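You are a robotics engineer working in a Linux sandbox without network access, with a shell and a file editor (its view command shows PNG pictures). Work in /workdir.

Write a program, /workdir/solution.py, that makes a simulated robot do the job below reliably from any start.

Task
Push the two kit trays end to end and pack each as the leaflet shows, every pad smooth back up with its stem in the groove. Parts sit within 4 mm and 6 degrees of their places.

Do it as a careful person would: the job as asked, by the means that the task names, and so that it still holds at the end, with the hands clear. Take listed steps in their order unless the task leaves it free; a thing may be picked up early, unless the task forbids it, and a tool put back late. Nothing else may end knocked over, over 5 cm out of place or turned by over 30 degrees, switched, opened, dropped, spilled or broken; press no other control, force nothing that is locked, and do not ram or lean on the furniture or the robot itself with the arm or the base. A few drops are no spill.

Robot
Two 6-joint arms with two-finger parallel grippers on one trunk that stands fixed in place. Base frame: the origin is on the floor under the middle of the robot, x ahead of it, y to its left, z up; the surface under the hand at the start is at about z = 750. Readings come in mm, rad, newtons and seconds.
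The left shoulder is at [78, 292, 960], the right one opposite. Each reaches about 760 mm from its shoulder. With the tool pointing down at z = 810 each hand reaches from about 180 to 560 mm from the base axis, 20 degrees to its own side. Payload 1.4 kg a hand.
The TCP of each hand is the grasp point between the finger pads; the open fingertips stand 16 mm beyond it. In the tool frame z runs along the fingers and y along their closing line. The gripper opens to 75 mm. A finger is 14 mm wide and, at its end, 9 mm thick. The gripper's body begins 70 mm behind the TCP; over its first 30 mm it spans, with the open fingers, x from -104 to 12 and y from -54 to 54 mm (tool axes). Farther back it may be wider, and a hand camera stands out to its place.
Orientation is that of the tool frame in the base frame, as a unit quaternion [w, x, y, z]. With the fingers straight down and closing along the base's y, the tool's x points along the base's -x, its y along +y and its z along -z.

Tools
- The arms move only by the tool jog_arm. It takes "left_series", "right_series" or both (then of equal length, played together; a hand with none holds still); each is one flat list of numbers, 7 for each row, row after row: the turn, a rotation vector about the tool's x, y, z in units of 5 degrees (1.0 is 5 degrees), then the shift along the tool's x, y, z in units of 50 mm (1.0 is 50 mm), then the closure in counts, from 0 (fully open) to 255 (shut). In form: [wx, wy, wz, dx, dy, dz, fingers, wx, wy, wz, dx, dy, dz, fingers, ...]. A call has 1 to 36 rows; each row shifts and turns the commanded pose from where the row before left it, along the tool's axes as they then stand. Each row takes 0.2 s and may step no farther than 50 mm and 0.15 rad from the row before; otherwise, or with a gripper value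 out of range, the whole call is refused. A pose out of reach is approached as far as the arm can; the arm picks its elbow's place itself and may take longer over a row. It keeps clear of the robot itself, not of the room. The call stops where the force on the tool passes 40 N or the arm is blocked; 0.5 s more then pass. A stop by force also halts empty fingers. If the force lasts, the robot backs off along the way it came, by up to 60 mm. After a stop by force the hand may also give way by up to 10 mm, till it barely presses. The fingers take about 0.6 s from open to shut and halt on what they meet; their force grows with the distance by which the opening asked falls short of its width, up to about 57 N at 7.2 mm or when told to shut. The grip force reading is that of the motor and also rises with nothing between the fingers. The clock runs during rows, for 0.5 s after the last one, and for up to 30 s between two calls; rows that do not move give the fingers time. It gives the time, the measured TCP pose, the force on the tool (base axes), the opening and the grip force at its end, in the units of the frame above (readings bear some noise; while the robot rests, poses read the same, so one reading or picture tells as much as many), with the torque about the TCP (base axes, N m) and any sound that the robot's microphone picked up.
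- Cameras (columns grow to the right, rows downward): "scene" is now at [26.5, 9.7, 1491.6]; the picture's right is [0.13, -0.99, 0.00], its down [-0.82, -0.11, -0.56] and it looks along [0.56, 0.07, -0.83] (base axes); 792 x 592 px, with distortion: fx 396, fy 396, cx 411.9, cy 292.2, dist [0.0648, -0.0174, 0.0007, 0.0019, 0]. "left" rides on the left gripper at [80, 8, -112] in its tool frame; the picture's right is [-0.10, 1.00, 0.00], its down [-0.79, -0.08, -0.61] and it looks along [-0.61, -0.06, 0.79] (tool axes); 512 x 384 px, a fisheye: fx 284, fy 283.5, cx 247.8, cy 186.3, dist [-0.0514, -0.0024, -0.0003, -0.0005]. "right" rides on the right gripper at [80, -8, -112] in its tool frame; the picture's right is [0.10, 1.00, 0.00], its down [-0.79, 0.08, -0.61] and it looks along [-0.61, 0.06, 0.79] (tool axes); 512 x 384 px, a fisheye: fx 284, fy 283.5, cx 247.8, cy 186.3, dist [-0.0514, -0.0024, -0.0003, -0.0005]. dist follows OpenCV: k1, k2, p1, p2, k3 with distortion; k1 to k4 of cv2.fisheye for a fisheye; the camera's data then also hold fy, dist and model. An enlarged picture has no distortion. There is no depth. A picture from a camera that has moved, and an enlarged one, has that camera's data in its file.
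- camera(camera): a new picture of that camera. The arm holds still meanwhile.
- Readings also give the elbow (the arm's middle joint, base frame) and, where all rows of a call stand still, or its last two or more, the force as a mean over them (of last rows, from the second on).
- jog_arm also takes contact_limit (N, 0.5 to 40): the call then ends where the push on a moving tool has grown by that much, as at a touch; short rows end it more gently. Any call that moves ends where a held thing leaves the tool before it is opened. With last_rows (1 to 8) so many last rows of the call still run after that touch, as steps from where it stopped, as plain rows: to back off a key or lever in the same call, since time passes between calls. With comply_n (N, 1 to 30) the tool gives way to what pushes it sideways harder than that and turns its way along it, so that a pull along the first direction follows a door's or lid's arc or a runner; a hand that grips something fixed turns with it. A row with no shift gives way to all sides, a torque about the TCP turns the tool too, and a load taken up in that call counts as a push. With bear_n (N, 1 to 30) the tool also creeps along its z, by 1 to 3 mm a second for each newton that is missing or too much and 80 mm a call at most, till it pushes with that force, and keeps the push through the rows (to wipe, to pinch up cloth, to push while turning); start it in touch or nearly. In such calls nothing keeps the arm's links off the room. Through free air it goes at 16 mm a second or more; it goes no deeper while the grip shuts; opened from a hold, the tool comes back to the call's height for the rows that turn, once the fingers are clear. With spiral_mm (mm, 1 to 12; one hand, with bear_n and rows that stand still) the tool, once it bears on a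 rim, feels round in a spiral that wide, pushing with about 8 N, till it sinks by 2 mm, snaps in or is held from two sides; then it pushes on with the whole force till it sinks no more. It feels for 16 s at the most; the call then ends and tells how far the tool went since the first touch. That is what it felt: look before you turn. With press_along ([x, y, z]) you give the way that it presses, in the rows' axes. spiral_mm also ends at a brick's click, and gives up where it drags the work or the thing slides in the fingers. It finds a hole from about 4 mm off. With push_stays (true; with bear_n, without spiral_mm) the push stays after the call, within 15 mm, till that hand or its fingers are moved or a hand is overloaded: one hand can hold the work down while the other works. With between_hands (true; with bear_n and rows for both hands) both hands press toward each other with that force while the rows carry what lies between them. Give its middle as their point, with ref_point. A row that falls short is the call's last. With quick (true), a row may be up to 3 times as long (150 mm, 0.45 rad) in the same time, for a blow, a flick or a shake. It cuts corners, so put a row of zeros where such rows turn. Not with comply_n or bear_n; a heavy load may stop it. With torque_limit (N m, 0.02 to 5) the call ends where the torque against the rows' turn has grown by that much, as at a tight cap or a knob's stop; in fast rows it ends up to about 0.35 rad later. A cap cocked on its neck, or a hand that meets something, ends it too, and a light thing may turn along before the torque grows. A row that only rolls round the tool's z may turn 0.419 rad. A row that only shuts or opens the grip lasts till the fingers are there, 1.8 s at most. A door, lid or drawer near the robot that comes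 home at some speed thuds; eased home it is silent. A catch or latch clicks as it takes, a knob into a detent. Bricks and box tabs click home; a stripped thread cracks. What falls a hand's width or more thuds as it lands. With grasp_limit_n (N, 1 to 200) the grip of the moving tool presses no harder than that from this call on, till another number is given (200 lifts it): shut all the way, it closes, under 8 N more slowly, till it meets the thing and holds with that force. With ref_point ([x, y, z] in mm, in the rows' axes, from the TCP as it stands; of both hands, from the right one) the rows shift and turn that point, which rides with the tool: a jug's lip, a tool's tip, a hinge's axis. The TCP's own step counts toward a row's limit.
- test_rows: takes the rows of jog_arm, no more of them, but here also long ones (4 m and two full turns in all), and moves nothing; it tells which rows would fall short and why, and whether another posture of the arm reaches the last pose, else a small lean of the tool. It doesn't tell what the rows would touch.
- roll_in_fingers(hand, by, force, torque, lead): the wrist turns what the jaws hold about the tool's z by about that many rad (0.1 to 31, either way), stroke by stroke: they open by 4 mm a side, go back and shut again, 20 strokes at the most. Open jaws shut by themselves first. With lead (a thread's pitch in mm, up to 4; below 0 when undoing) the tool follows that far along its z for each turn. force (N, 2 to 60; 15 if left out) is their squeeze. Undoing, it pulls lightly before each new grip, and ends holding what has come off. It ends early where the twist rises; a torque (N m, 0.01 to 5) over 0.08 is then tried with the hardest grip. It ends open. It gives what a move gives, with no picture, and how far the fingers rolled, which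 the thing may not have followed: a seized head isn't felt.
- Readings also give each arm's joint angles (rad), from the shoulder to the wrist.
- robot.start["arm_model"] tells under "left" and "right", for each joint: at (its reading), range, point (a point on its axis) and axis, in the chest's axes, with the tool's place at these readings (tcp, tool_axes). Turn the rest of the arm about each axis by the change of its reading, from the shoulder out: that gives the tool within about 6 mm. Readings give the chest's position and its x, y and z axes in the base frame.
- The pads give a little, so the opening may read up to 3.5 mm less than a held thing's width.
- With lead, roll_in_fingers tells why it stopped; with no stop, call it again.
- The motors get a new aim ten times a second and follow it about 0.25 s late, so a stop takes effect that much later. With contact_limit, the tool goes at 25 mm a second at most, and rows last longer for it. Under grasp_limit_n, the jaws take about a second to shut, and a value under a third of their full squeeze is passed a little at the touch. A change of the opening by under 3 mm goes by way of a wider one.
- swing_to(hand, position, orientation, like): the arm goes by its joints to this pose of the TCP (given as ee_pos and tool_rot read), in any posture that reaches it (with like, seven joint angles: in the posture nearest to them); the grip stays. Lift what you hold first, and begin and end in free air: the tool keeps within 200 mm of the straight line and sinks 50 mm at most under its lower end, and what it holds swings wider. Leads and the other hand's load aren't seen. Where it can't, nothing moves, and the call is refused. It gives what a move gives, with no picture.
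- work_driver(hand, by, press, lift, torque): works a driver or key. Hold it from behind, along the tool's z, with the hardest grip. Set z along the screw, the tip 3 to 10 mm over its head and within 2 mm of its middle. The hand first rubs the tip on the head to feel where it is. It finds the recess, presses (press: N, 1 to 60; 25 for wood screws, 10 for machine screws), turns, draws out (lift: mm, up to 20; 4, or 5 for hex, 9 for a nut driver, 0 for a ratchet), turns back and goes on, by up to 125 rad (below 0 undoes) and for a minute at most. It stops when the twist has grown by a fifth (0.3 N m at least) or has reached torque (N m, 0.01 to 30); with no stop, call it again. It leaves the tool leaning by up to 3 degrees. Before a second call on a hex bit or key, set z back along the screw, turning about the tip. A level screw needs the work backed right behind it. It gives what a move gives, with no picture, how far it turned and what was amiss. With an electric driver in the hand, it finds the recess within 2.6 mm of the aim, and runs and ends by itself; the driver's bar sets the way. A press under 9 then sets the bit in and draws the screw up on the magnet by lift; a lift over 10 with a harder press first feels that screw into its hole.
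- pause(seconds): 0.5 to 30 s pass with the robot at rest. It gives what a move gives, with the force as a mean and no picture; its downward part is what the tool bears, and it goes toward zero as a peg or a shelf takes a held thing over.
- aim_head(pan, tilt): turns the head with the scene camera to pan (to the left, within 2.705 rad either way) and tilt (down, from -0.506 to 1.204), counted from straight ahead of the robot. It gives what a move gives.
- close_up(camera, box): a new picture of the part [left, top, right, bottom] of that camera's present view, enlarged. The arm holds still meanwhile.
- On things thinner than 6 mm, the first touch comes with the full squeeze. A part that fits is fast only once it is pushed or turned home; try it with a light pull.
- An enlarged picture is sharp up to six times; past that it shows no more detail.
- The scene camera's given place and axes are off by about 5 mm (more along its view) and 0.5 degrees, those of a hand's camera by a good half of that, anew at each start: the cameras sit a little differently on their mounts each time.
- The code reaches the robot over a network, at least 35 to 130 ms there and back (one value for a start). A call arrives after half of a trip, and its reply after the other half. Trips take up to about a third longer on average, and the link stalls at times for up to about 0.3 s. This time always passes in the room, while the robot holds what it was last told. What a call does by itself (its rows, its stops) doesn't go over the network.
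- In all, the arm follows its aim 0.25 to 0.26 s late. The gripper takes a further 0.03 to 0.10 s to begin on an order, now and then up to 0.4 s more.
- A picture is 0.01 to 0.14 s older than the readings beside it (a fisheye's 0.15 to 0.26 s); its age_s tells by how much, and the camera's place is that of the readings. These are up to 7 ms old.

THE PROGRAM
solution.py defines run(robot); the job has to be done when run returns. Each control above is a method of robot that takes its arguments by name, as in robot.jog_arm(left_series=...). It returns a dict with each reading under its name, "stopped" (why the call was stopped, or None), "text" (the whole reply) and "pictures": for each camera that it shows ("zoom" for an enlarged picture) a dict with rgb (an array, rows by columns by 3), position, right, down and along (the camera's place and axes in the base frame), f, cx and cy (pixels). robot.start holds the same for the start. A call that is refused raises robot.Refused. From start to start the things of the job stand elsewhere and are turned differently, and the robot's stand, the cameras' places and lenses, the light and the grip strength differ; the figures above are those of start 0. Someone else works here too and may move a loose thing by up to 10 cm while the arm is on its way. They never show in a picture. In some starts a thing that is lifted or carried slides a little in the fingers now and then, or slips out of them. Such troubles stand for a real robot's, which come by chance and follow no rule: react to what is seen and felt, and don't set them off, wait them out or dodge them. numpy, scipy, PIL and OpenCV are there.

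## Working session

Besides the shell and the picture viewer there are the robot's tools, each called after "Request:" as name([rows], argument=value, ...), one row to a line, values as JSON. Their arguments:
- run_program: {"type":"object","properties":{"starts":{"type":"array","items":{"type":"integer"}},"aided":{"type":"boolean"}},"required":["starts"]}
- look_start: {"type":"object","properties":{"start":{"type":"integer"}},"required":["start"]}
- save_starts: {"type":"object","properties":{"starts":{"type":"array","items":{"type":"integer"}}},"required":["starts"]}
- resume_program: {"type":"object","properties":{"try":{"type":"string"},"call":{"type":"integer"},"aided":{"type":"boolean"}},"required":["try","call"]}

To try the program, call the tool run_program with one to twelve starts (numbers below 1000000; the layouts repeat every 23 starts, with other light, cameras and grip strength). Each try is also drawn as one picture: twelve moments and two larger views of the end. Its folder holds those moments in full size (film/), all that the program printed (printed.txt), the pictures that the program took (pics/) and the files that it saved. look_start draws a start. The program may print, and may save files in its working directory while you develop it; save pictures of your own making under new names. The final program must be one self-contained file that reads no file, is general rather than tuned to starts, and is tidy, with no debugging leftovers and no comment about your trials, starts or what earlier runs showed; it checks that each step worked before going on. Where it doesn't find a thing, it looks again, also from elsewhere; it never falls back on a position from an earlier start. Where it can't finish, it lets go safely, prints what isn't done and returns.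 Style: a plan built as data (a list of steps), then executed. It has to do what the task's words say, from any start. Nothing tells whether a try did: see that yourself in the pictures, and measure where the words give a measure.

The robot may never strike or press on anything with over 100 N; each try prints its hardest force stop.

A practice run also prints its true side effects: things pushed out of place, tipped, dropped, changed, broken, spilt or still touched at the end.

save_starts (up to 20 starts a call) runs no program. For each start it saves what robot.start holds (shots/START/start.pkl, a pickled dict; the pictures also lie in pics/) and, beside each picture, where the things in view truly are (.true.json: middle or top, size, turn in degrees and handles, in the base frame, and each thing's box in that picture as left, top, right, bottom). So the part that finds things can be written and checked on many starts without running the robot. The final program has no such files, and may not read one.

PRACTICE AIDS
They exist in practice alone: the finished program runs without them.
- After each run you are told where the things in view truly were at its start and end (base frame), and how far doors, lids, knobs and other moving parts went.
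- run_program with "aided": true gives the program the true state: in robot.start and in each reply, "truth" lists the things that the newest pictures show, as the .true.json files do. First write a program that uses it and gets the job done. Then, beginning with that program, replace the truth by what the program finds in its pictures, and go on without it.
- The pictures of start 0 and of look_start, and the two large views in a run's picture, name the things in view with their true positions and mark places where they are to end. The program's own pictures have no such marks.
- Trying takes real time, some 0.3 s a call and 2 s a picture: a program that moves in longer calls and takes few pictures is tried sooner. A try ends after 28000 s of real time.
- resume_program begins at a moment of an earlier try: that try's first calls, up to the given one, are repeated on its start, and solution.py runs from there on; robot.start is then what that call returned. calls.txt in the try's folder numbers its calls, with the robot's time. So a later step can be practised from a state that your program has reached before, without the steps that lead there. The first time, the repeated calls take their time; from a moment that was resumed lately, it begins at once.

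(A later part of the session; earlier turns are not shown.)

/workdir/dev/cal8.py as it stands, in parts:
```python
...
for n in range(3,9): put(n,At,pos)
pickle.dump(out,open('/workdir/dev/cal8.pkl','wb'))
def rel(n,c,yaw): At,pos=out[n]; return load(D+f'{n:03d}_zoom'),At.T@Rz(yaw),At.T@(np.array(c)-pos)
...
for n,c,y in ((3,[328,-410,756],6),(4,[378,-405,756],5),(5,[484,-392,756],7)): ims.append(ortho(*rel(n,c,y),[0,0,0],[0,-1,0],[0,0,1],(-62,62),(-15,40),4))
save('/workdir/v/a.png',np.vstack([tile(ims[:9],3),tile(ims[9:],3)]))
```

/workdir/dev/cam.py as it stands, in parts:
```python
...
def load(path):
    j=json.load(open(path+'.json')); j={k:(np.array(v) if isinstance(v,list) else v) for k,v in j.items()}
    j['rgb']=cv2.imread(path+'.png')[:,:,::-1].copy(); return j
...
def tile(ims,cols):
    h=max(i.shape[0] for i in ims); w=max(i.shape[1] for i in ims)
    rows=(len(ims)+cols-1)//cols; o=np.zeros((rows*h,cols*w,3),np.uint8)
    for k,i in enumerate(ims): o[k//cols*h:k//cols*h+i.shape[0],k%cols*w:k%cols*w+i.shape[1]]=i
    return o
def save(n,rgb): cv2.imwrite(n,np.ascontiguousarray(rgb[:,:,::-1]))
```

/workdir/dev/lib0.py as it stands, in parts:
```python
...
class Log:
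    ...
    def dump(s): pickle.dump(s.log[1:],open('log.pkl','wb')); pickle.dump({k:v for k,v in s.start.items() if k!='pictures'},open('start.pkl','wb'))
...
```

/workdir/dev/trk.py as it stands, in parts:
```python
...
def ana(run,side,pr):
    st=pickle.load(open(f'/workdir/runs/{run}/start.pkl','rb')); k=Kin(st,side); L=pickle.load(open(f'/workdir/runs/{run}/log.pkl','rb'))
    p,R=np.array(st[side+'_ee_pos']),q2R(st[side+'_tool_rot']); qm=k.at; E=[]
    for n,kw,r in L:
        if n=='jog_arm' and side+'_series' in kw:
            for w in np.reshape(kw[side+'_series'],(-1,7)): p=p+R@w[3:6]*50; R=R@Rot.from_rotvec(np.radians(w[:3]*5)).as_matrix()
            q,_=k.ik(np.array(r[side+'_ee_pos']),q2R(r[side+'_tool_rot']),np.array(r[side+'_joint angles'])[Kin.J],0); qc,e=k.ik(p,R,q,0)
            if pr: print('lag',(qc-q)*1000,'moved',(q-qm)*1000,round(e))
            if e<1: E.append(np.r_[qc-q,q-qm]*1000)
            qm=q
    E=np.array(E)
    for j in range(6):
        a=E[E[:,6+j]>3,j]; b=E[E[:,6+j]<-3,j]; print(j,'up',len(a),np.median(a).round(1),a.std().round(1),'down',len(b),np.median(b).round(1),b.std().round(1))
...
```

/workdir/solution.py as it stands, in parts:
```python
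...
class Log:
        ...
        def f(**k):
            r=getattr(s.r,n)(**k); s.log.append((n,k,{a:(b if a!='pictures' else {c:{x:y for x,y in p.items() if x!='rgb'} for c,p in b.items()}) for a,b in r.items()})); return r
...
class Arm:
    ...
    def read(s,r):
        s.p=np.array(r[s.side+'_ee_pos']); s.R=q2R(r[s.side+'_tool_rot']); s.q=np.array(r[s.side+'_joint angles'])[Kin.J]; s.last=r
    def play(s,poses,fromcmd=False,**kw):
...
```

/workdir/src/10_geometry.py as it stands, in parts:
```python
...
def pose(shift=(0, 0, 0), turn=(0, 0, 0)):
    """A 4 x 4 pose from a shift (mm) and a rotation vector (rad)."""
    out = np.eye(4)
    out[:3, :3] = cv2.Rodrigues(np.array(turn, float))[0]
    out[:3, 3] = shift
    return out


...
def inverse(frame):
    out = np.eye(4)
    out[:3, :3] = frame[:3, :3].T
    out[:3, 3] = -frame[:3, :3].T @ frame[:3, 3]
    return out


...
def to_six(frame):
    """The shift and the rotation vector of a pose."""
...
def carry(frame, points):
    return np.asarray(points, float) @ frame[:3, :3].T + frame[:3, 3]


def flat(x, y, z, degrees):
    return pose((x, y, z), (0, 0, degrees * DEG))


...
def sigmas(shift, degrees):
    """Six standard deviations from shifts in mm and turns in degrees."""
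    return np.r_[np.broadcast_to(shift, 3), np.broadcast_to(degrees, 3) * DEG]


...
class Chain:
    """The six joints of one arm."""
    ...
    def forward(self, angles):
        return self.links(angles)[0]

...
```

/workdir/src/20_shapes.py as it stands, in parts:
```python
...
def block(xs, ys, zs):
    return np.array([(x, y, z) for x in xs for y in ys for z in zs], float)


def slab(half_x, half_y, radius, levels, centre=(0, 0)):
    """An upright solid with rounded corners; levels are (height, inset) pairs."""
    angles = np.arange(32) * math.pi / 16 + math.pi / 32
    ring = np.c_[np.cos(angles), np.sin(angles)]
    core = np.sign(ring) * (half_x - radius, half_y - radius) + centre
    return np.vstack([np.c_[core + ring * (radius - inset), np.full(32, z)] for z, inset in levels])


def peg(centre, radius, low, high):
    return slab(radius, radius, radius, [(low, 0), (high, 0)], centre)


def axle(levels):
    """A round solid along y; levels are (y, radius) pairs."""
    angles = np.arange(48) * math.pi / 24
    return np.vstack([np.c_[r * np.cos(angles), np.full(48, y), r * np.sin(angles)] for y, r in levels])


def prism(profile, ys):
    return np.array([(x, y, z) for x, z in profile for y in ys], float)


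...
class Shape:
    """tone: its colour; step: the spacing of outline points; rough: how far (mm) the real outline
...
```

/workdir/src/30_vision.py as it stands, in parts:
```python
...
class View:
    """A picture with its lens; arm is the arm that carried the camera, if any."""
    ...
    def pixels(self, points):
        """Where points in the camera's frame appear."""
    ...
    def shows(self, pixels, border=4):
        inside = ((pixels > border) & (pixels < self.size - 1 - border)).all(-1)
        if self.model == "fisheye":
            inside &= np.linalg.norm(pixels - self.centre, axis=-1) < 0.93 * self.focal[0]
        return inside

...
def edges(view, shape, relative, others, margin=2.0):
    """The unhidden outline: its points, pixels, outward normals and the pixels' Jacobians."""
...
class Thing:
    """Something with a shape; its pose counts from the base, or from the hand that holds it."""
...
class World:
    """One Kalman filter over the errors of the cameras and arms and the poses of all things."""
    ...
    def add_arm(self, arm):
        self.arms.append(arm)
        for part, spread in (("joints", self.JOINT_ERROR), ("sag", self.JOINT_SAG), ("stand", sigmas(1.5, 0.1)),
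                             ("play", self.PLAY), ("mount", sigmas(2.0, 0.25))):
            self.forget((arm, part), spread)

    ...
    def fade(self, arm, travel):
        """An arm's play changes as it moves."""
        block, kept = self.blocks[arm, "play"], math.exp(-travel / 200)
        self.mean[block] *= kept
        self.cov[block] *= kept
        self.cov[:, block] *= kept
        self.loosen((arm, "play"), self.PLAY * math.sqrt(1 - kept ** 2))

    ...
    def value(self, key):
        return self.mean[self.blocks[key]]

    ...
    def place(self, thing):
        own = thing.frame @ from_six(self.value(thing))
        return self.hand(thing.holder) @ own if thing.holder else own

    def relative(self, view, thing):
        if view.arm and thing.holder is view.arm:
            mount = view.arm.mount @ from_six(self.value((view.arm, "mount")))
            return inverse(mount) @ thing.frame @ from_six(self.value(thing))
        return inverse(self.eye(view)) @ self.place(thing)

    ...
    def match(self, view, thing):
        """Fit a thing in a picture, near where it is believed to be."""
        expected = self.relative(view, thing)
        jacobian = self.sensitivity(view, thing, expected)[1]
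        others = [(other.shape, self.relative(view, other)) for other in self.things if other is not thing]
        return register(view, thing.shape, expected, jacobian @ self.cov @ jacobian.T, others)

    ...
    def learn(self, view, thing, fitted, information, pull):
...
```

View /workdir/v/b.png

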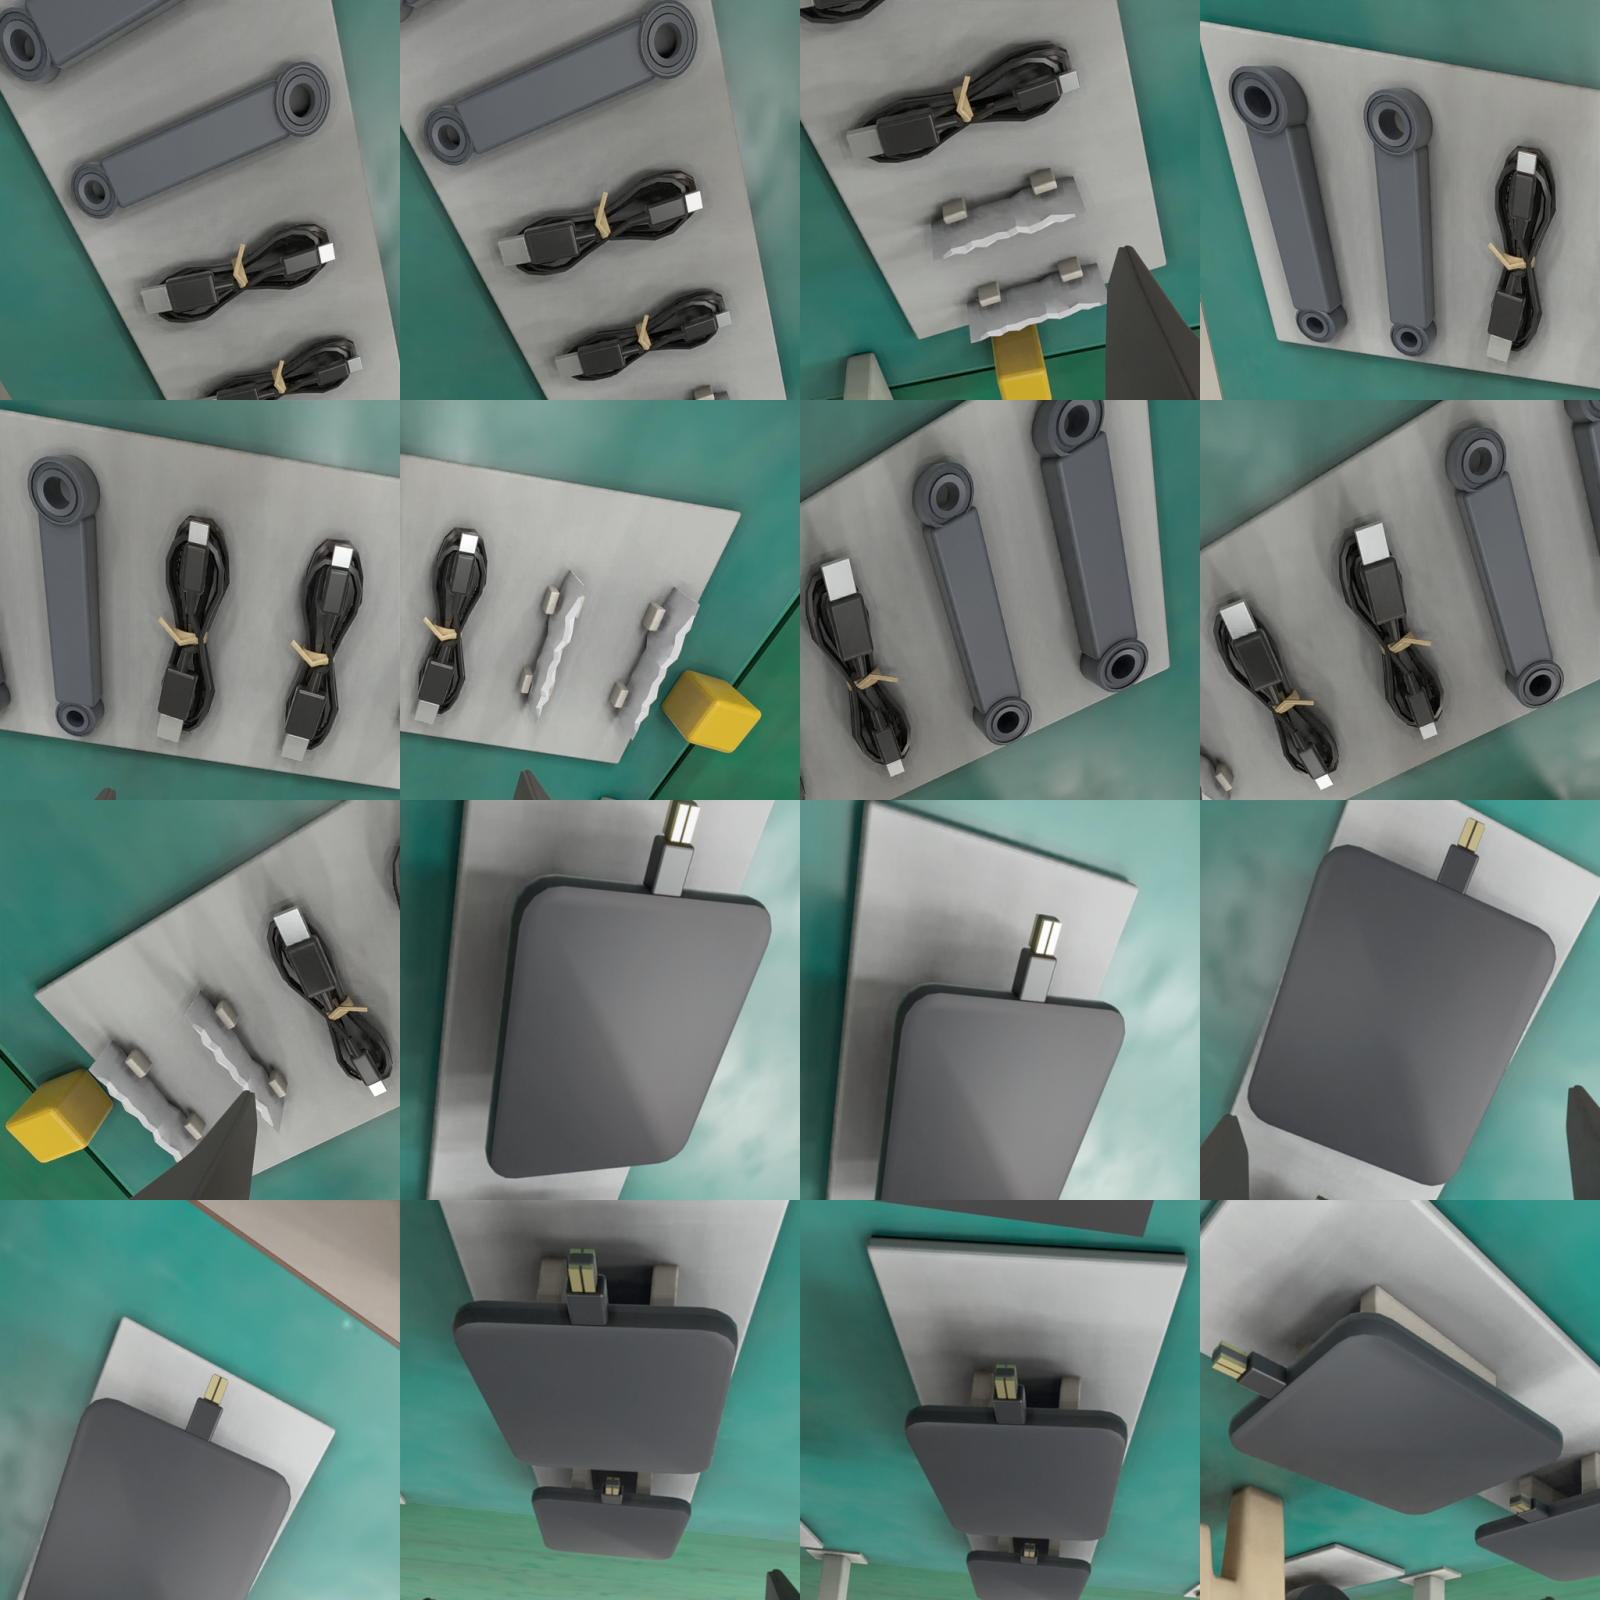

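View /workdir/v/c.png

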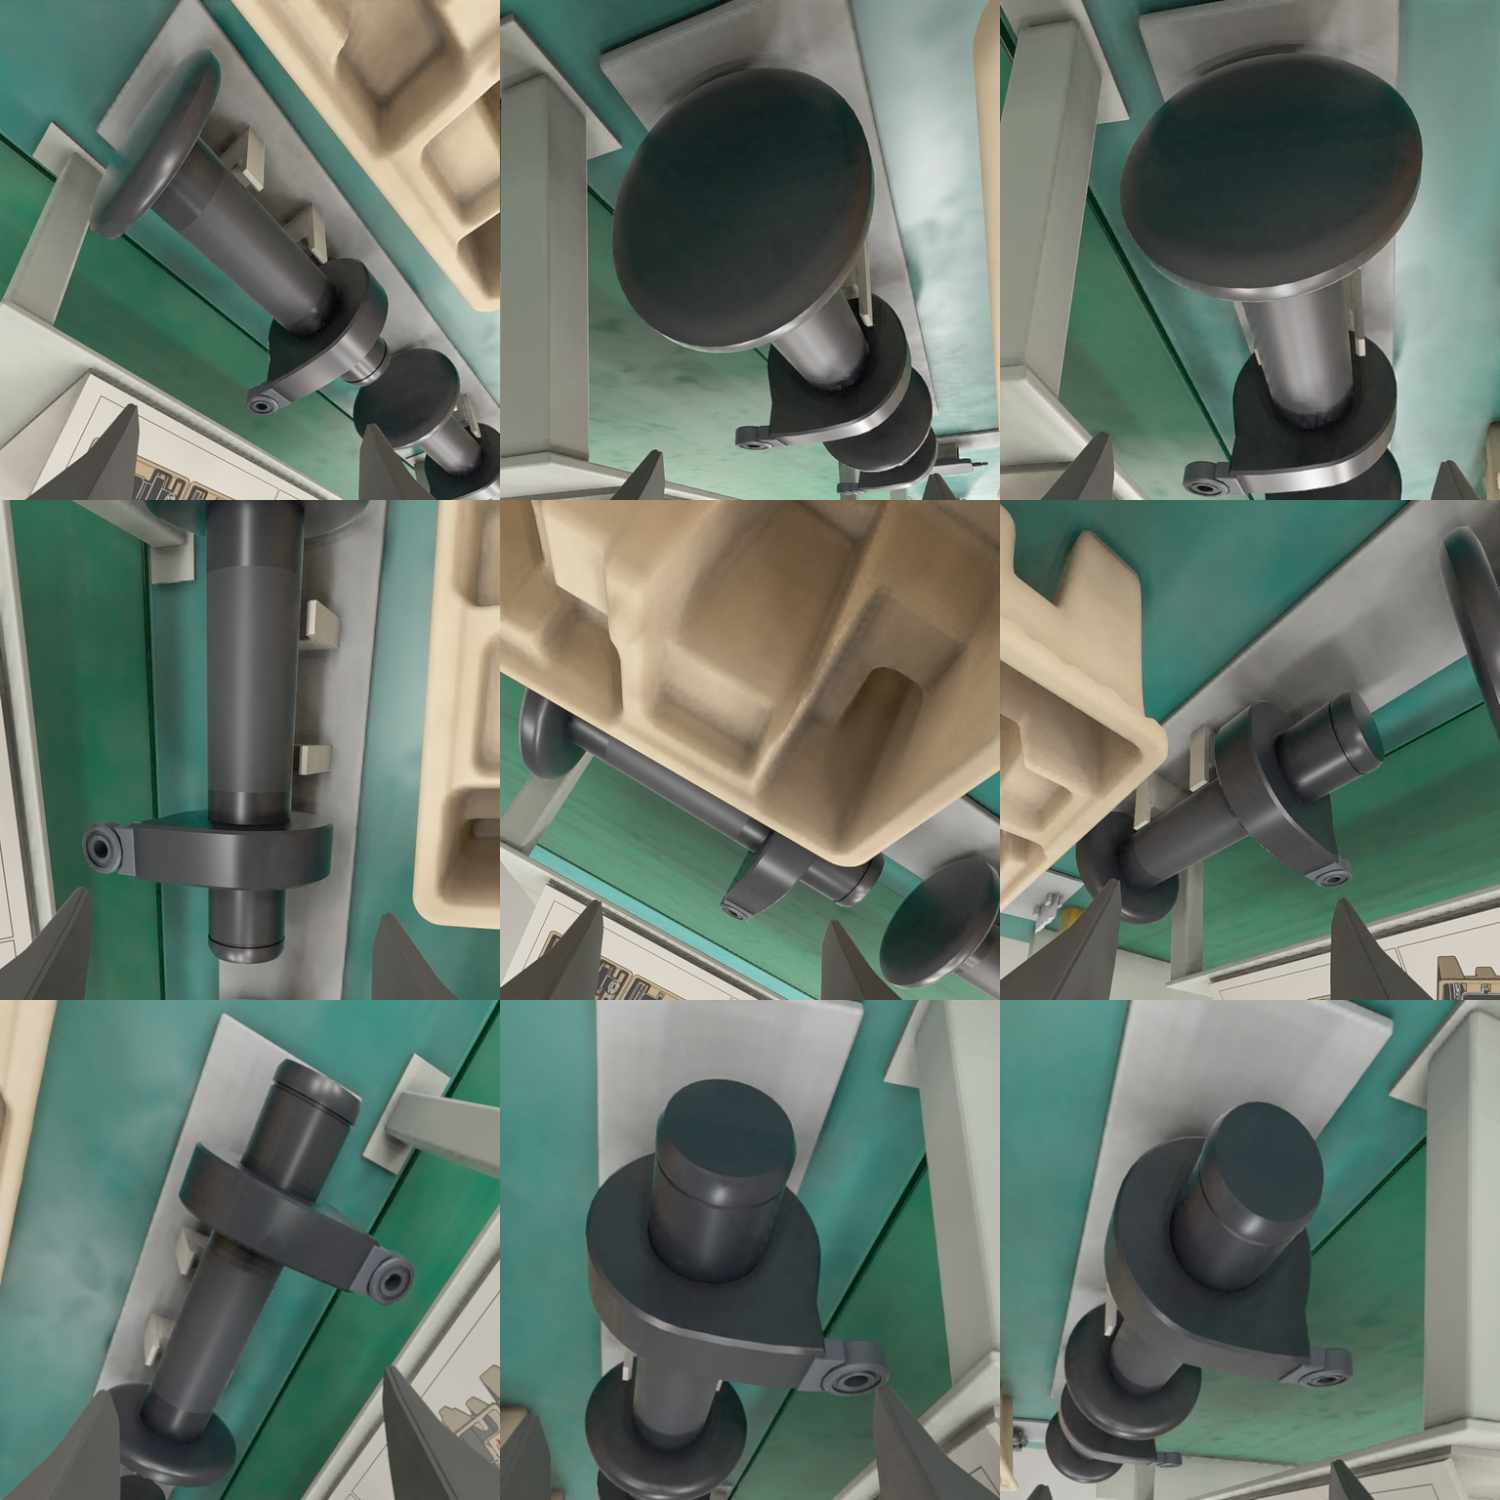

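```bash
cd /workdir && cat > dev/build.py <<'E'
import glob,sys
def text(upto=None):
    return "\n".join(open(f).read().rstrip("\n")+"\n" for f in sorted(glob.glob('/workdir/src/*.py')) if upto is None or f.split('/')[-1][:2]<=upto)
if __name__=='__main__':
    t=text()
    for extra in sys.argv[1:]: t+="\n\n"+open(extra).read()
    compile(t,'solution.py','exec'); open('/workdir/solution.py','w').write(t); print(len(t.splitlines()),'lines')
E
cat > dev/S.py <<'E'
import sys,glob,pickle,json,time,os
sys.path.insert(0,'/workdir/dev')
for _f in sorted(glob.glob('/workdir/src/*.py')): exec(compile(open(_f).read(),_f,'exec'))
from cam import load,tile,save
np.set_printoptions(precision=2,suppress=True,linewidth=170)
class Stub:
    def __init__(s,start,side,pic):
        s.side=side; s.chain=Chain(start,side); s.read(start); s.load=0
        s.mount=inverse(s.chain.forward(s.angles))@View(pic).given
    def read(s,r): s.angles=np.array(r[s.side+'_joint angles'])[Chain.JOINTS]
    def weight(s,a): return s.chain.weight(a,0)
def draw(view,items,gam=.6,scale=1,color=(255,0,0)):
    im=(255*(view.rgb/255.)**gam).astype('u1')
    if scale!=1: im=cv2.resize(im,None,fx=scale,fy=scale,interpolation=cv2.INTER_CUBIC)
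    im=np.ascontiguousarray(im)
    for k,(shape,rel) in enumerate(items):
        if carry(rel,shape.middle)[2]<20: continue
        px=edges(view,shape,rel,[o for j,o in enumerate(items) if j!=k])[1]
        for p in px: cv2.circle(im,tuple((((p+.5)*scale-.5)*16).astype(int)),14,color,-1,cv2.LINE_AA,4)
    return im
def drawworld(w,view,**k): return draw(view,[(t.shape,w.relative(view,t)) for t in w.things],**k)
E
cat >> src/20_shapes.py <<'E'
POST = Shape([axle([(-99.5, 42), (-96, 46), (-90, 46), (-86.5, 42)]), axle([(-87, 19.5), (97, 19.5), (99.5, 17)]),
              np.vstack([axle([(33.5, 40), (56.5, 40)]), prism([(35, 42), (45, 20)], (33.5, 56.5))]),
              peg((51.5, 45), 10.5, 36, 50)], "dark", step=3.0, rough=0.4)
LINK = Shape([block((-8.5, 8.5), (-40, 38), (1, 12)), peg((0, 44.8), 9.7, 0, 16), peg((0, -46.5), 8, 1, 14)], "dark")
PAD = Shape([slab(50, 43, 11, [(0, 1.5), (1.5, 0), (6.5, 0), (8, 1.5)]), block((-62, -49), (-4.5, 4.5), (1, 7)), ], "dark", step=3.0)
CABLE = Shape([slab(20, 12.5, 12, [(1, 1), (8, 0)], (-25, 0)), slab(20, 12.5, 12, [(1, 1), (8, 0)], (20, 0)), block((-10, 5), (-6, 6), (0, 12))], "dark", rough=0.8)
E
python - <<'E'
import pickle
L=pickle.load(open('/workdir/runs/008_start15/log.pkl','rb'))
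for i,(n,k,r) in enumerate(L[:16]): print(i+1,n,{a:(b if len(str(b))<40 else '..') for a,b in k.items()},list(r.keys()) if i<3 else '', {c:{x:y for x,y in p.items()} for c,p in r.get('pictures',{}).items()} if i in(2,12,13) else '')
E
cat runs/008_start15/pics/014_zoom.json runs/008_start15/pics/000_scene.json
```

```text
1 jog_arm {'left_series': '..'} ['stopped', 'text', 'time_s', 'left_ee_pos', 'left_tool_rot', 'left_force', 'left_ft_torque', 'left_finger_gap', 'left_grasp_force', 'left_joint angles', 'left_elbow', 'right_ee_pos', 'right_tool_rot', 'right_force', 'right_ft_torque', 'right_finger_gap', 'right_grasp_force', 'right_joint angles', 'right_elbow', "left joints allow a turn about the tool's z of", 'chest position', 'chest axes', 'head pan, tilt', 'pictures'] 
2 jog_arm {'right_series': '..'} ['stopped', 'text', 'time_s', 'left_ee_pos', 'left_tool_rot', 'left_force', 'left_ft_torque', 'left_finger_gap', 'left_grasp_force', 'left_joint angles', 'left_elbow', 'right_ee_pos', 'right_tool_rot', 'right_force', 'right_ft_torque', 'right_finger_gap', 'right_grasp_force', 'right_joint angles', 'right_elbow', "right joints allow a turn about the tool's z of", 'chest position', 'chest axes', 'head pan, tilt', 'pictures'] 
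3 close_up {'camera': 'scene', 'box': [558, 294, 690, 393]} ['stopped', 'text', '6.01 times; it has an f, cx and cy of its own', 'pictures'] {'zoom': {'position': array([ 2.1300e+01, -3.0000e-01,  1.4854e+03]), 'right': array([-0.0041, -1.    ,  0.    ]), 'down': array([-0.874 ,  0.0036, -0.4858]), 'along': array([ 0.4858, -0.002 , -0.874 ]), 'f': 2336.7, 'cx': -846.9, 'cy': -9.7, 'age_s': 0.099}}
4 close_up {'camera': 'scene', 'box': [538, 248, 670, 347]}  
5 close_up {'camera': 'scene', 'box': [523, 205, 655, 304]}  
6 close_up {'camera': 'scene', 'box': [124, 279, 256, 378]}  
7 close_up {'camera': 'scene', 'box': [389, 194, 521, 293]}  
8 close_up {'camera': 'scene', 'box': [275, 194, 407, 293]}  
9 jog_arm {'right_series': '..'}  
10 jog_arm {'right_series': '..'}  
11 pause {'seconds': 0.5}  
12 camera {'camera': 'right'}  
13 close_up {'camera': 'right', 'box': [130, 0, 308, 66]}  {'zoom': {'position': array([ 324.8, -397.6, 1021.4]), 'right': array([0.1841, 0.9815, 0.0525]), 'down': array([ 0.7516, -0.175 ,  0.636 ]), 'along': array([ 0.6334, -0.0777, -0.7699]), 'f': 625.8, 'cx': 347.1, 'cy': 674.4, 'age_s': 0.252}}
14 close_up {'camera': 'right', 'box': [148, 0, 320, 111]}  {'zoom': {'position': array([ 324.8, -397.6, 1021.4]), 'right': array([0.1841, 0.9815, 0.0525]), 'down': array([ 0.7516, -0.175 ,  0.636 ]), 'along': array([ 0.6335, -0.0777, -0.7699]), 'f': 660.1, 'cx': 301.0, 'cy': 627.9, 'age_s': 0.255}}
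15 close_up {'camera': 'right', 'box': [188, 93, 342, 198]}  
16 jog_arm {'right_series': '..'}  
{"position": [324.8, -397.6, 1021.4], "right": [0.1841, 0.9815, 0.0525], "down": [0.7516, -0.175, 0.636], "along": [0.6334, -0.0777, -0.7699], "f": 625.8, "cx": 347.1, "cy": 674.4, "age_s": 0.252}{"position": [21.3, -0.3, 1485.4], "right": [-0.0043, -1.0, 0.0], "down": [-0.874, 0.0037, -0.4858], "along": [0.4858, -0.0021, -0.874], "f": 388.9, "cx": 411.9, "cy": 292.2, "fy": 388.8, "dist": [0.0648, -0.0174, 0.0007, 0.0019, 0], "model": "radial", "age_s": 0.127}
```

```bash
cd /workdir && cat > dev/t1.py <<'E'
from S import *
run='/workdir/runs/008_start15'
start=pickle.load(open(run+'/start.pkl','rb')); L=pickle.load(open(run+'/log.pkl','rb'))
arms={s:Stub(start,s,load(f'{run}/pics/000_{s}')) for s in('left','right')}
for a in arms.values(): print(a.mount)
w=World()
for a in arms.values(): w.add_arm(a)
T={}
def put(n,sh,f,sp): T[n]=Thing(n,sh); w.put(T[n],f,sp)
sp=sigmas((.5,.5,.3),(.1,.1,.4))
put('trayR',TRAY,flat(360,-159,750,4),sp); put('trayL',TRAY,flat(338,180,750,0),sp)
put('board',BOARD,flat(400,-402,750,7),sp)
put('link0',LINK,flat(281,-416,756,9),sp); put('link1',LINK,flat(328,-410,756,6),sp)
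put('cab0',CABLE,flat(378,-405,756,-85),sigmas((2,2,.3),(1,1,2))); put('cab1',CABLE,flat(434,-398,756,-82),sigmas((2,2,.3),(1,1,2)))
put('pad0',PAD,flat(330,424,784,7)@pose((11.5,0,0)),sp); put('pad1',PAD,flat(474,436,784,2)@pose((11.5,0,0)),sp)
put('postR',POST,flat(510.5,-96,802,0),sigmas((2,.5,2),(.5,3,.5))); put('postL',POST,flat(510.5,149,802,0),sigmas((2,.5,2),(.5,3,.5)))
views={}
for f in sorted(glob.glob(run+'/pics/*.json')):
    if 'true' in f: continue
    k=int(os.path.basename(f)[:3])
    if k>110: break
    p=load(f[:-5]); arm=None
    if k==0:
        if 'scene' not in f: continue
    else:
        n,kw,r=L[k-2] if k>=2 else None
        j=[i for i,(n,kw,r) in enumerate(L) if any(abs(q['cx']-p['cx'])<.01 and np.allclose(q['position'],p['position']) for q in r.get('pictures',{}).values())][0]
        cam=L[j][1]['camera']
        if cam!='scene':
            arm=arms[cam]; old=arm.angles
            arm.read([r for n,kw,r in L[:j] if 'left_ee_pos' in r][-1]); w.fade(arm,np.linalg.norm(arm.chain.forward(old)[:3,3]-arm.chain.forward(arm.angles)[:3,3]))
    v=View(p,arm); out=[]
    t0=time.time()
    for t in w.things:
        rel=w.relative(v,t)
        if carry(rel,t.shape.middle)[2]<20 or v.shows(v.pixels(carry(rel,t.shape.points))).mean()<.3: continue
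        fit=w.match(v,t)
        if fit is None: continue
        ok=fit[3]>.5 and fit[4]>t.shape.length
        out.append(f'{t.name}:{fit[3]:.2f}/{fit[4]:.0f}{"" if ok else "x"}')
        if ok and not t.name.startswith('cab'): w.learn(v,t,*fit[:3])
    print(k,f'{time.time()-t0:.1f}s',*out)
    views[k]=(f[:-5],w.eye(v),drawworld(w,v))
for t in w.things: print(t.name,to_six(w.place(t))/sigmas(1,1))
for k in w.blocks:
    if isinstance(k,tuple): print(k[0].side,k[1],w.value(k)/(DEG if k[1] in('joints','sag') else sigmas(1,1)))
print(w.value('scene')/sigmas(1,1))
pickle.dump(({k:v[:2] for k,v in views.items()},{t.name:w.place(t) for t in w.things}),open('/workdir/dev/t1.pkl','wb'))
ims=[cv2.resize(v[2],(400,400*v[2].shape[0]//v[2].shape[1]),interpolation=cv2.INTER_AREA) for k,v in views.items() if k in(13,14,20,22,27,29,38,39,43,52,62,71,75,89,94,100)]
save('/workdir/v/a.png',tile(ims,4))
E
cd dev && python t1.py
```

```text
[[  -0.1    -0.79   -0.61   79.74]
 [   1.     -0.08   -0.06    7.94]
 [   0.     -0.61    0.79 -112.05]
 [   0.      0.      0.      1.  ]]
[[   0.1    -0.79   -0.61   79.26]
 [   1.      0.08    0.06   -7.56]
 [   0.     -0.61    0.79 -111.79]
 [   0.      0.      0.      1.  ]]
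0 1.4s trayR:0.96/752 trayL:0.91/752 board:0.91/840 link0:0.79/150 link1:0.80/152 cab0:0.77/124 cab1:0.84/124 pad0:0.66/387 pad1:0.59/387 postR:0.53/867 postL:0.36/927x
3 0.5s board:0.99/440 link0:0.36/150x link1:0.62/152 cab0:0.84/126
4 0.5s trayR:0.25/240x link1:0.62/152 cab0:0.79/124 cab1:0.53/124
5 0.3s board:0.69/440 cab1:0.56/124
6 0.2s pad0:0.52/387
7 0.1s postR:0.69/864
8 0.2s postL:0.60/924
13 1.0s board:0.86/612 link1:0.11/168x cab0:0.09/150x cab1:0.08/130x postR:0.22/387x
14 0.7s link0:0.06/98x link1:0.05/214x cab0:0.18/156x cab1:0.18/34x
15 0.5s link1:0.08/212x cab0:0.26/156x cab1:0.11/130x
16 0.6s board:0.73/408 cab0:0.07/80x cab1:0.14/130x
20 1.1s board:0.68/836 link0:0.55/160 link1:0.44/154x cab0:0.27/200x cab1:0.20/202x
21 0.8s board:0.73/432 link0:0.26/160x link1:0.01/156x cab0:0.37/198x
22 0.6s link0:0.00/28x link1:0.01/154x cab0:0.37/198x cab1:0.12/186x
23 0.5s board:0.64/436 cab1:0.29/198x
27 2.1s trayR:0.13/752x trayL:0.32/756x board:0.62/720 link0:0.61/128 link1:0.52/170 cab0:0.28/198x cab1:0.15/144x pad1:0.23/315x postR:0.05/555x postL:0.18/411x
28 0.5s link0:0.09/156x link1:0.51/168 cab0:0.34/158x
29 0.4s link0:0.24/34x link1:0.50/168x cab0:0.29/198x cab1:0.16/116x
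30 0.3s board:0.60/420 cab1:0.12/144x
38 1.0s trayL:0.85/668 pad1:0.53/369 postR:0.32/711x postL:0.52/603
39 0.5s postR:0.44/813x postL:0.63/354
42 1.2s trayR:0.95/456 trayL:0.85/752 pad1:0.49/195x postR:0.43/450x postL:0.33/348x
43 0.5s pad1:0.41/198x postR:0.46/543x postL:0.32/312x
47 1.5s trayR:0.95/500 trayL:0.44/752x pad0:0.00/87x pad1:0.73/273 postR:0.68/612 postL:0.46/366x
48 0.3s postR:0.70/585
51 1.0s trayR:0.36/340x trayL:0.48/504x postR:0.34/759x postL:0.51/765
52 0.2s postR:0.45/771x
56 1.2s trayR:0.97/348 pad1:1.00/120 postR:0.59/654 postL:0.27/681x
57 0.6s postR:0.54/663 postL:0.24/285x
61 1.7s trayR:0.80/428 board:0.22/216x postR:0.47/738x postL:0.70/222
62 0.6s board:0.57/204 postR:0.35/732x
70 1.9s trayR:0.65/752 board:0.02/232x cab1:0.00/40x postR:0.23/672x postL:0.58/888
71 0.5s postL:0.53/885
74 2.1s trayR:0.44/752x trayL:0.85/508 cab1:0.67/72 postR:0.42/375x postL:0.51/555
75 0.4s postR:0.00/42x postL:0.47/555x
79 1.7s trayR:0.96/752 trayL:0.67/456 board:0.69/64x cab1:0.19/42x postR:0.43/366x postL:0.56/459
80 0.7s board:0.31/64x cab1:0.32/38x postR:0.27/363x postL:0.42/489x
88 0.8s pad0:0.96/390 pad1:0.85/384 postL:0.37/249x
89 0.3s pad0:0.62/390
90 0.3s pad0:0.92/258
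93 0.5s pad0:0.72/378 pad1:0.39/393x
94 0.3s pad0:0.62/378
95 0.2s pad0:0.45/228x
99 1.2s trayL:0.94/392 pad0:0.76/384 pad1:0.89/369 postR:0.25/96x postL:0.54/330
100 0.4s pad0:0.63/384 pad1:0.04/369x
101 0.4s pad0:0.67/384 pad1:0.15/255x
105 1.6s trayR:0.85/752 trayL:0.54/752 board:0.71/248 link0:0.88/100 pad0:0.77/378 pad1:0.91/369 postR:0.24/216x postL:0.31/378x
106 0.4s pad0:0.60/378 pad1:0.78/201
107 0.2s pad0:0.62/276
trayR [ 360.37 -159.6   750.31   -0.05    0.07    3.38]
trayL [338.61 180.92 750.47  -0.     0.04  -0.03]
board [ 399.8  -403.19  749.72    0.22    0.11    6.55]
link0 [ 280.97 -416.05  756.12    0.      0.      8.89]
link1 [ 328.68 -410.34  755.84    0.01    0.01    5.83]
cab0 [ 378. -405.  756.    0.    0.  -85.]
cab1 [ 434. -398.  756.    0.    0.  -82.]
pad0 [340.93 425.85 783.78  -0.04  -0.07   7.15]
pad1 [485.29 436.47 783.78   0.04  -0.06   2.18]
postR [511.45 -96.2  800.4    0.34   2.21  -0.13]
postL [512.03 149.3  800.82   0.5   -2.71   0.53]
left joints [-0.56 -0.29  0.42 -1.66 -1.13  3.58]
left sag [ 0.    0.04 -0.02  0.28 -0.23 -0.  ]
left stand [-2.24  3.33 -0.06  0.03 -0.09  0.02]
left play [ 0.47  0.37  0.34 -0.1  -0.5  -0.52]
left mount [ 0.11 -2.68  6.09 -0.04 -0.07 -0.08]
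right joints [-1.07  0.28  0.67 -0.3   0.2   1.6 ]
right sag [ 0.   -0.05 -0.01 -0.82  0.1  -0.02]
right stand [-5.45  2.1   0.69 -0.05 -0.03 -0.03]
right play [ 0.74  3.41 -0.7  -0.04 -0.18  0.39]
right mount [ 1.6  -3.15  1.06 -0.11  0.43  0.27]
[-1.52  1.41 -5.28 -0.32 -0.32 -0.39]
```

View /workdir/v/a.png

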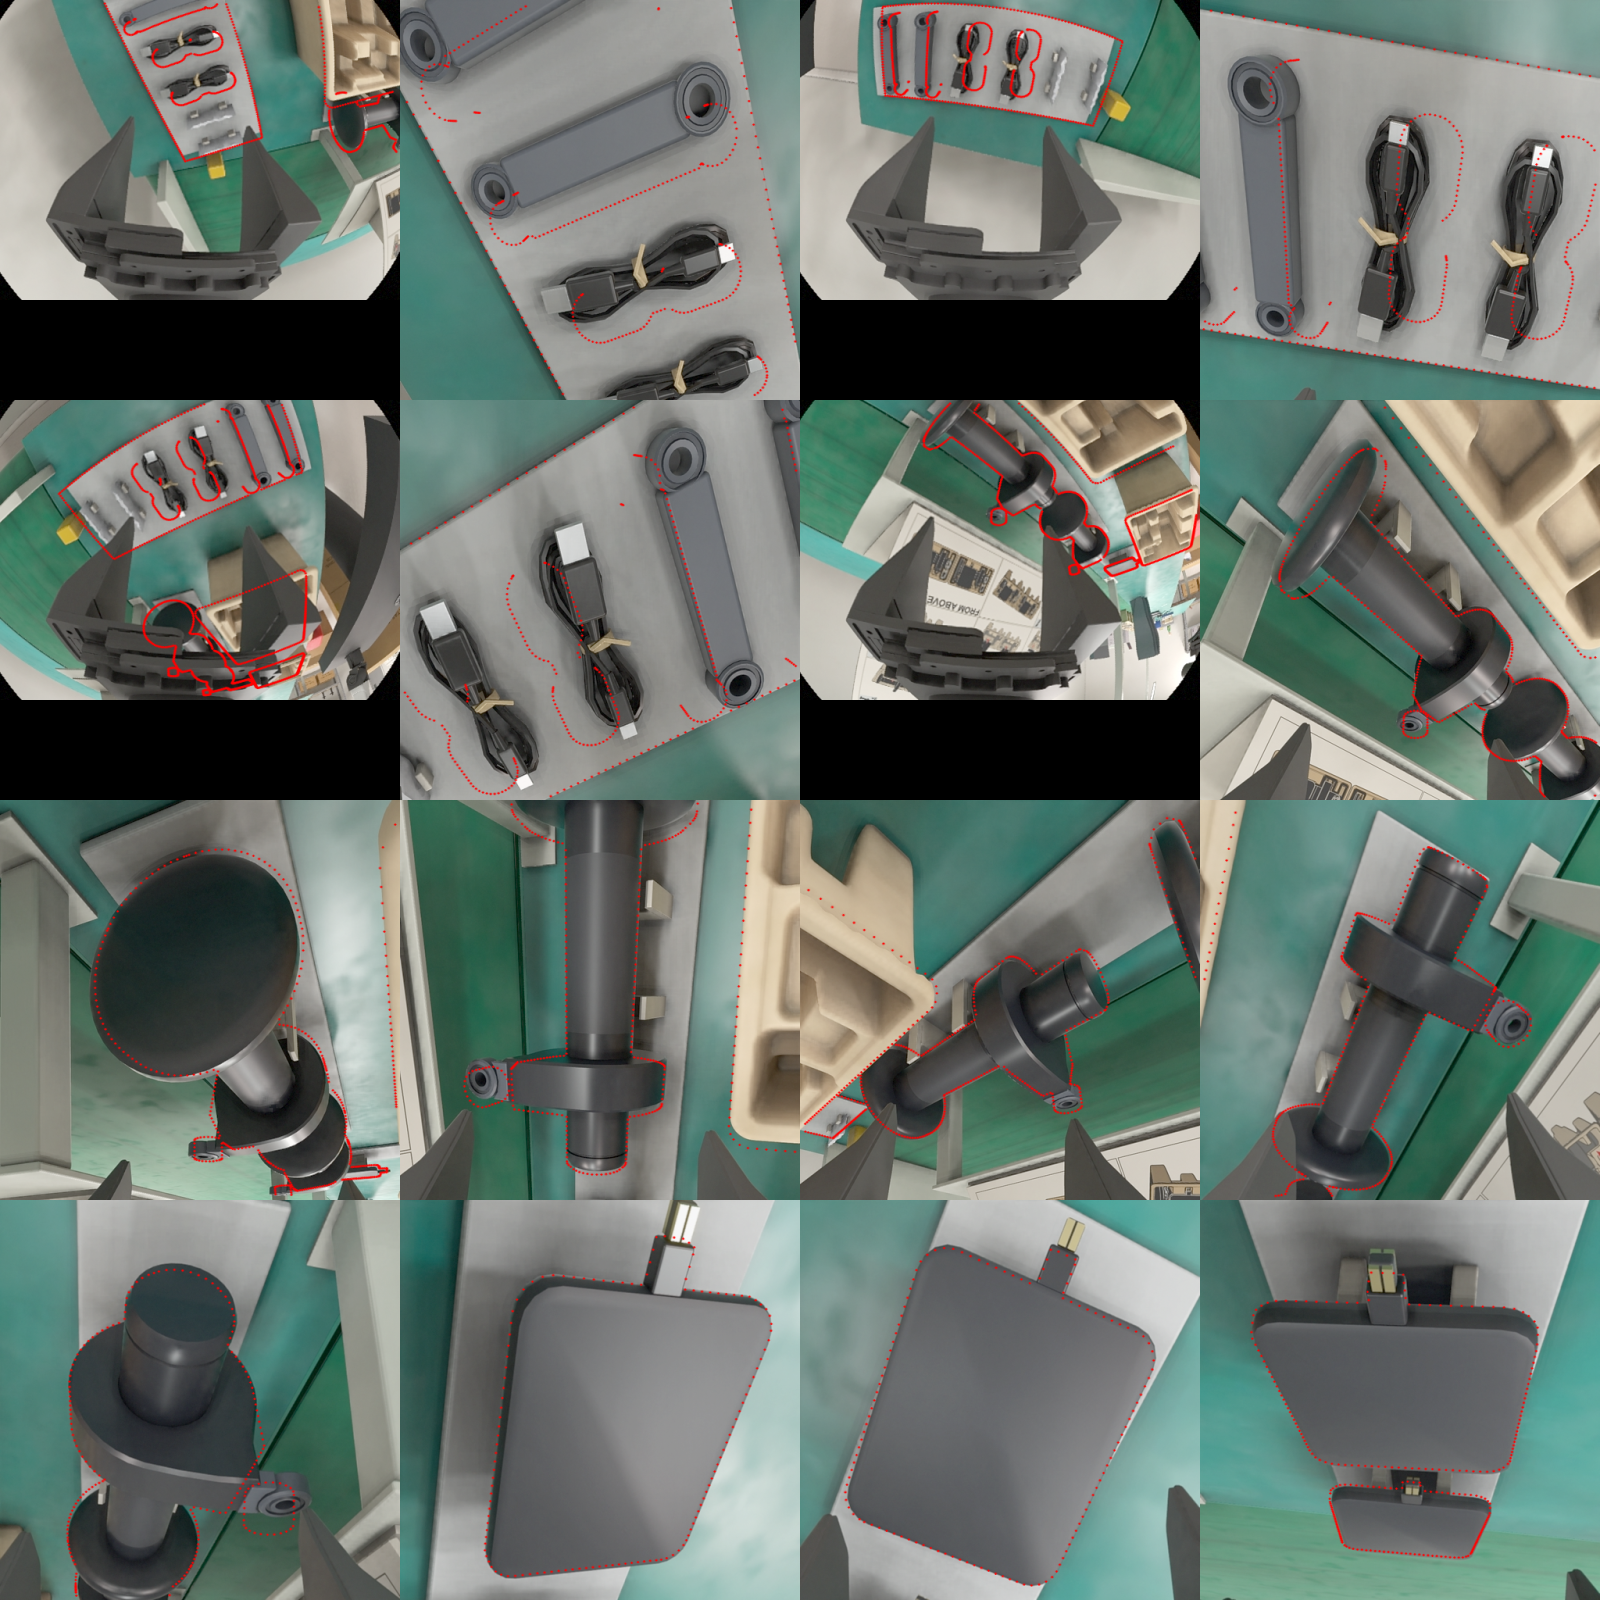

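```bash
cd /workdir/dev && cat > t2.py <<'E'
from S import *
views,T=pickle.load(open('t1.pkl','rb'))
ims=[]
for k in (13,20,16,23):
    v=View(load(views[k][0])); eye=views[k][1]
    ims.append(draw(v,[(s,inverse(eye)@T[n]) for s,n in((BOARD,'board'),(LINK,'link0'),(LINK,'link1'))],scale=1.5))
save('../v/a.png',tile(ims,2))
E
python t2.py
```

```text
(no output)
```

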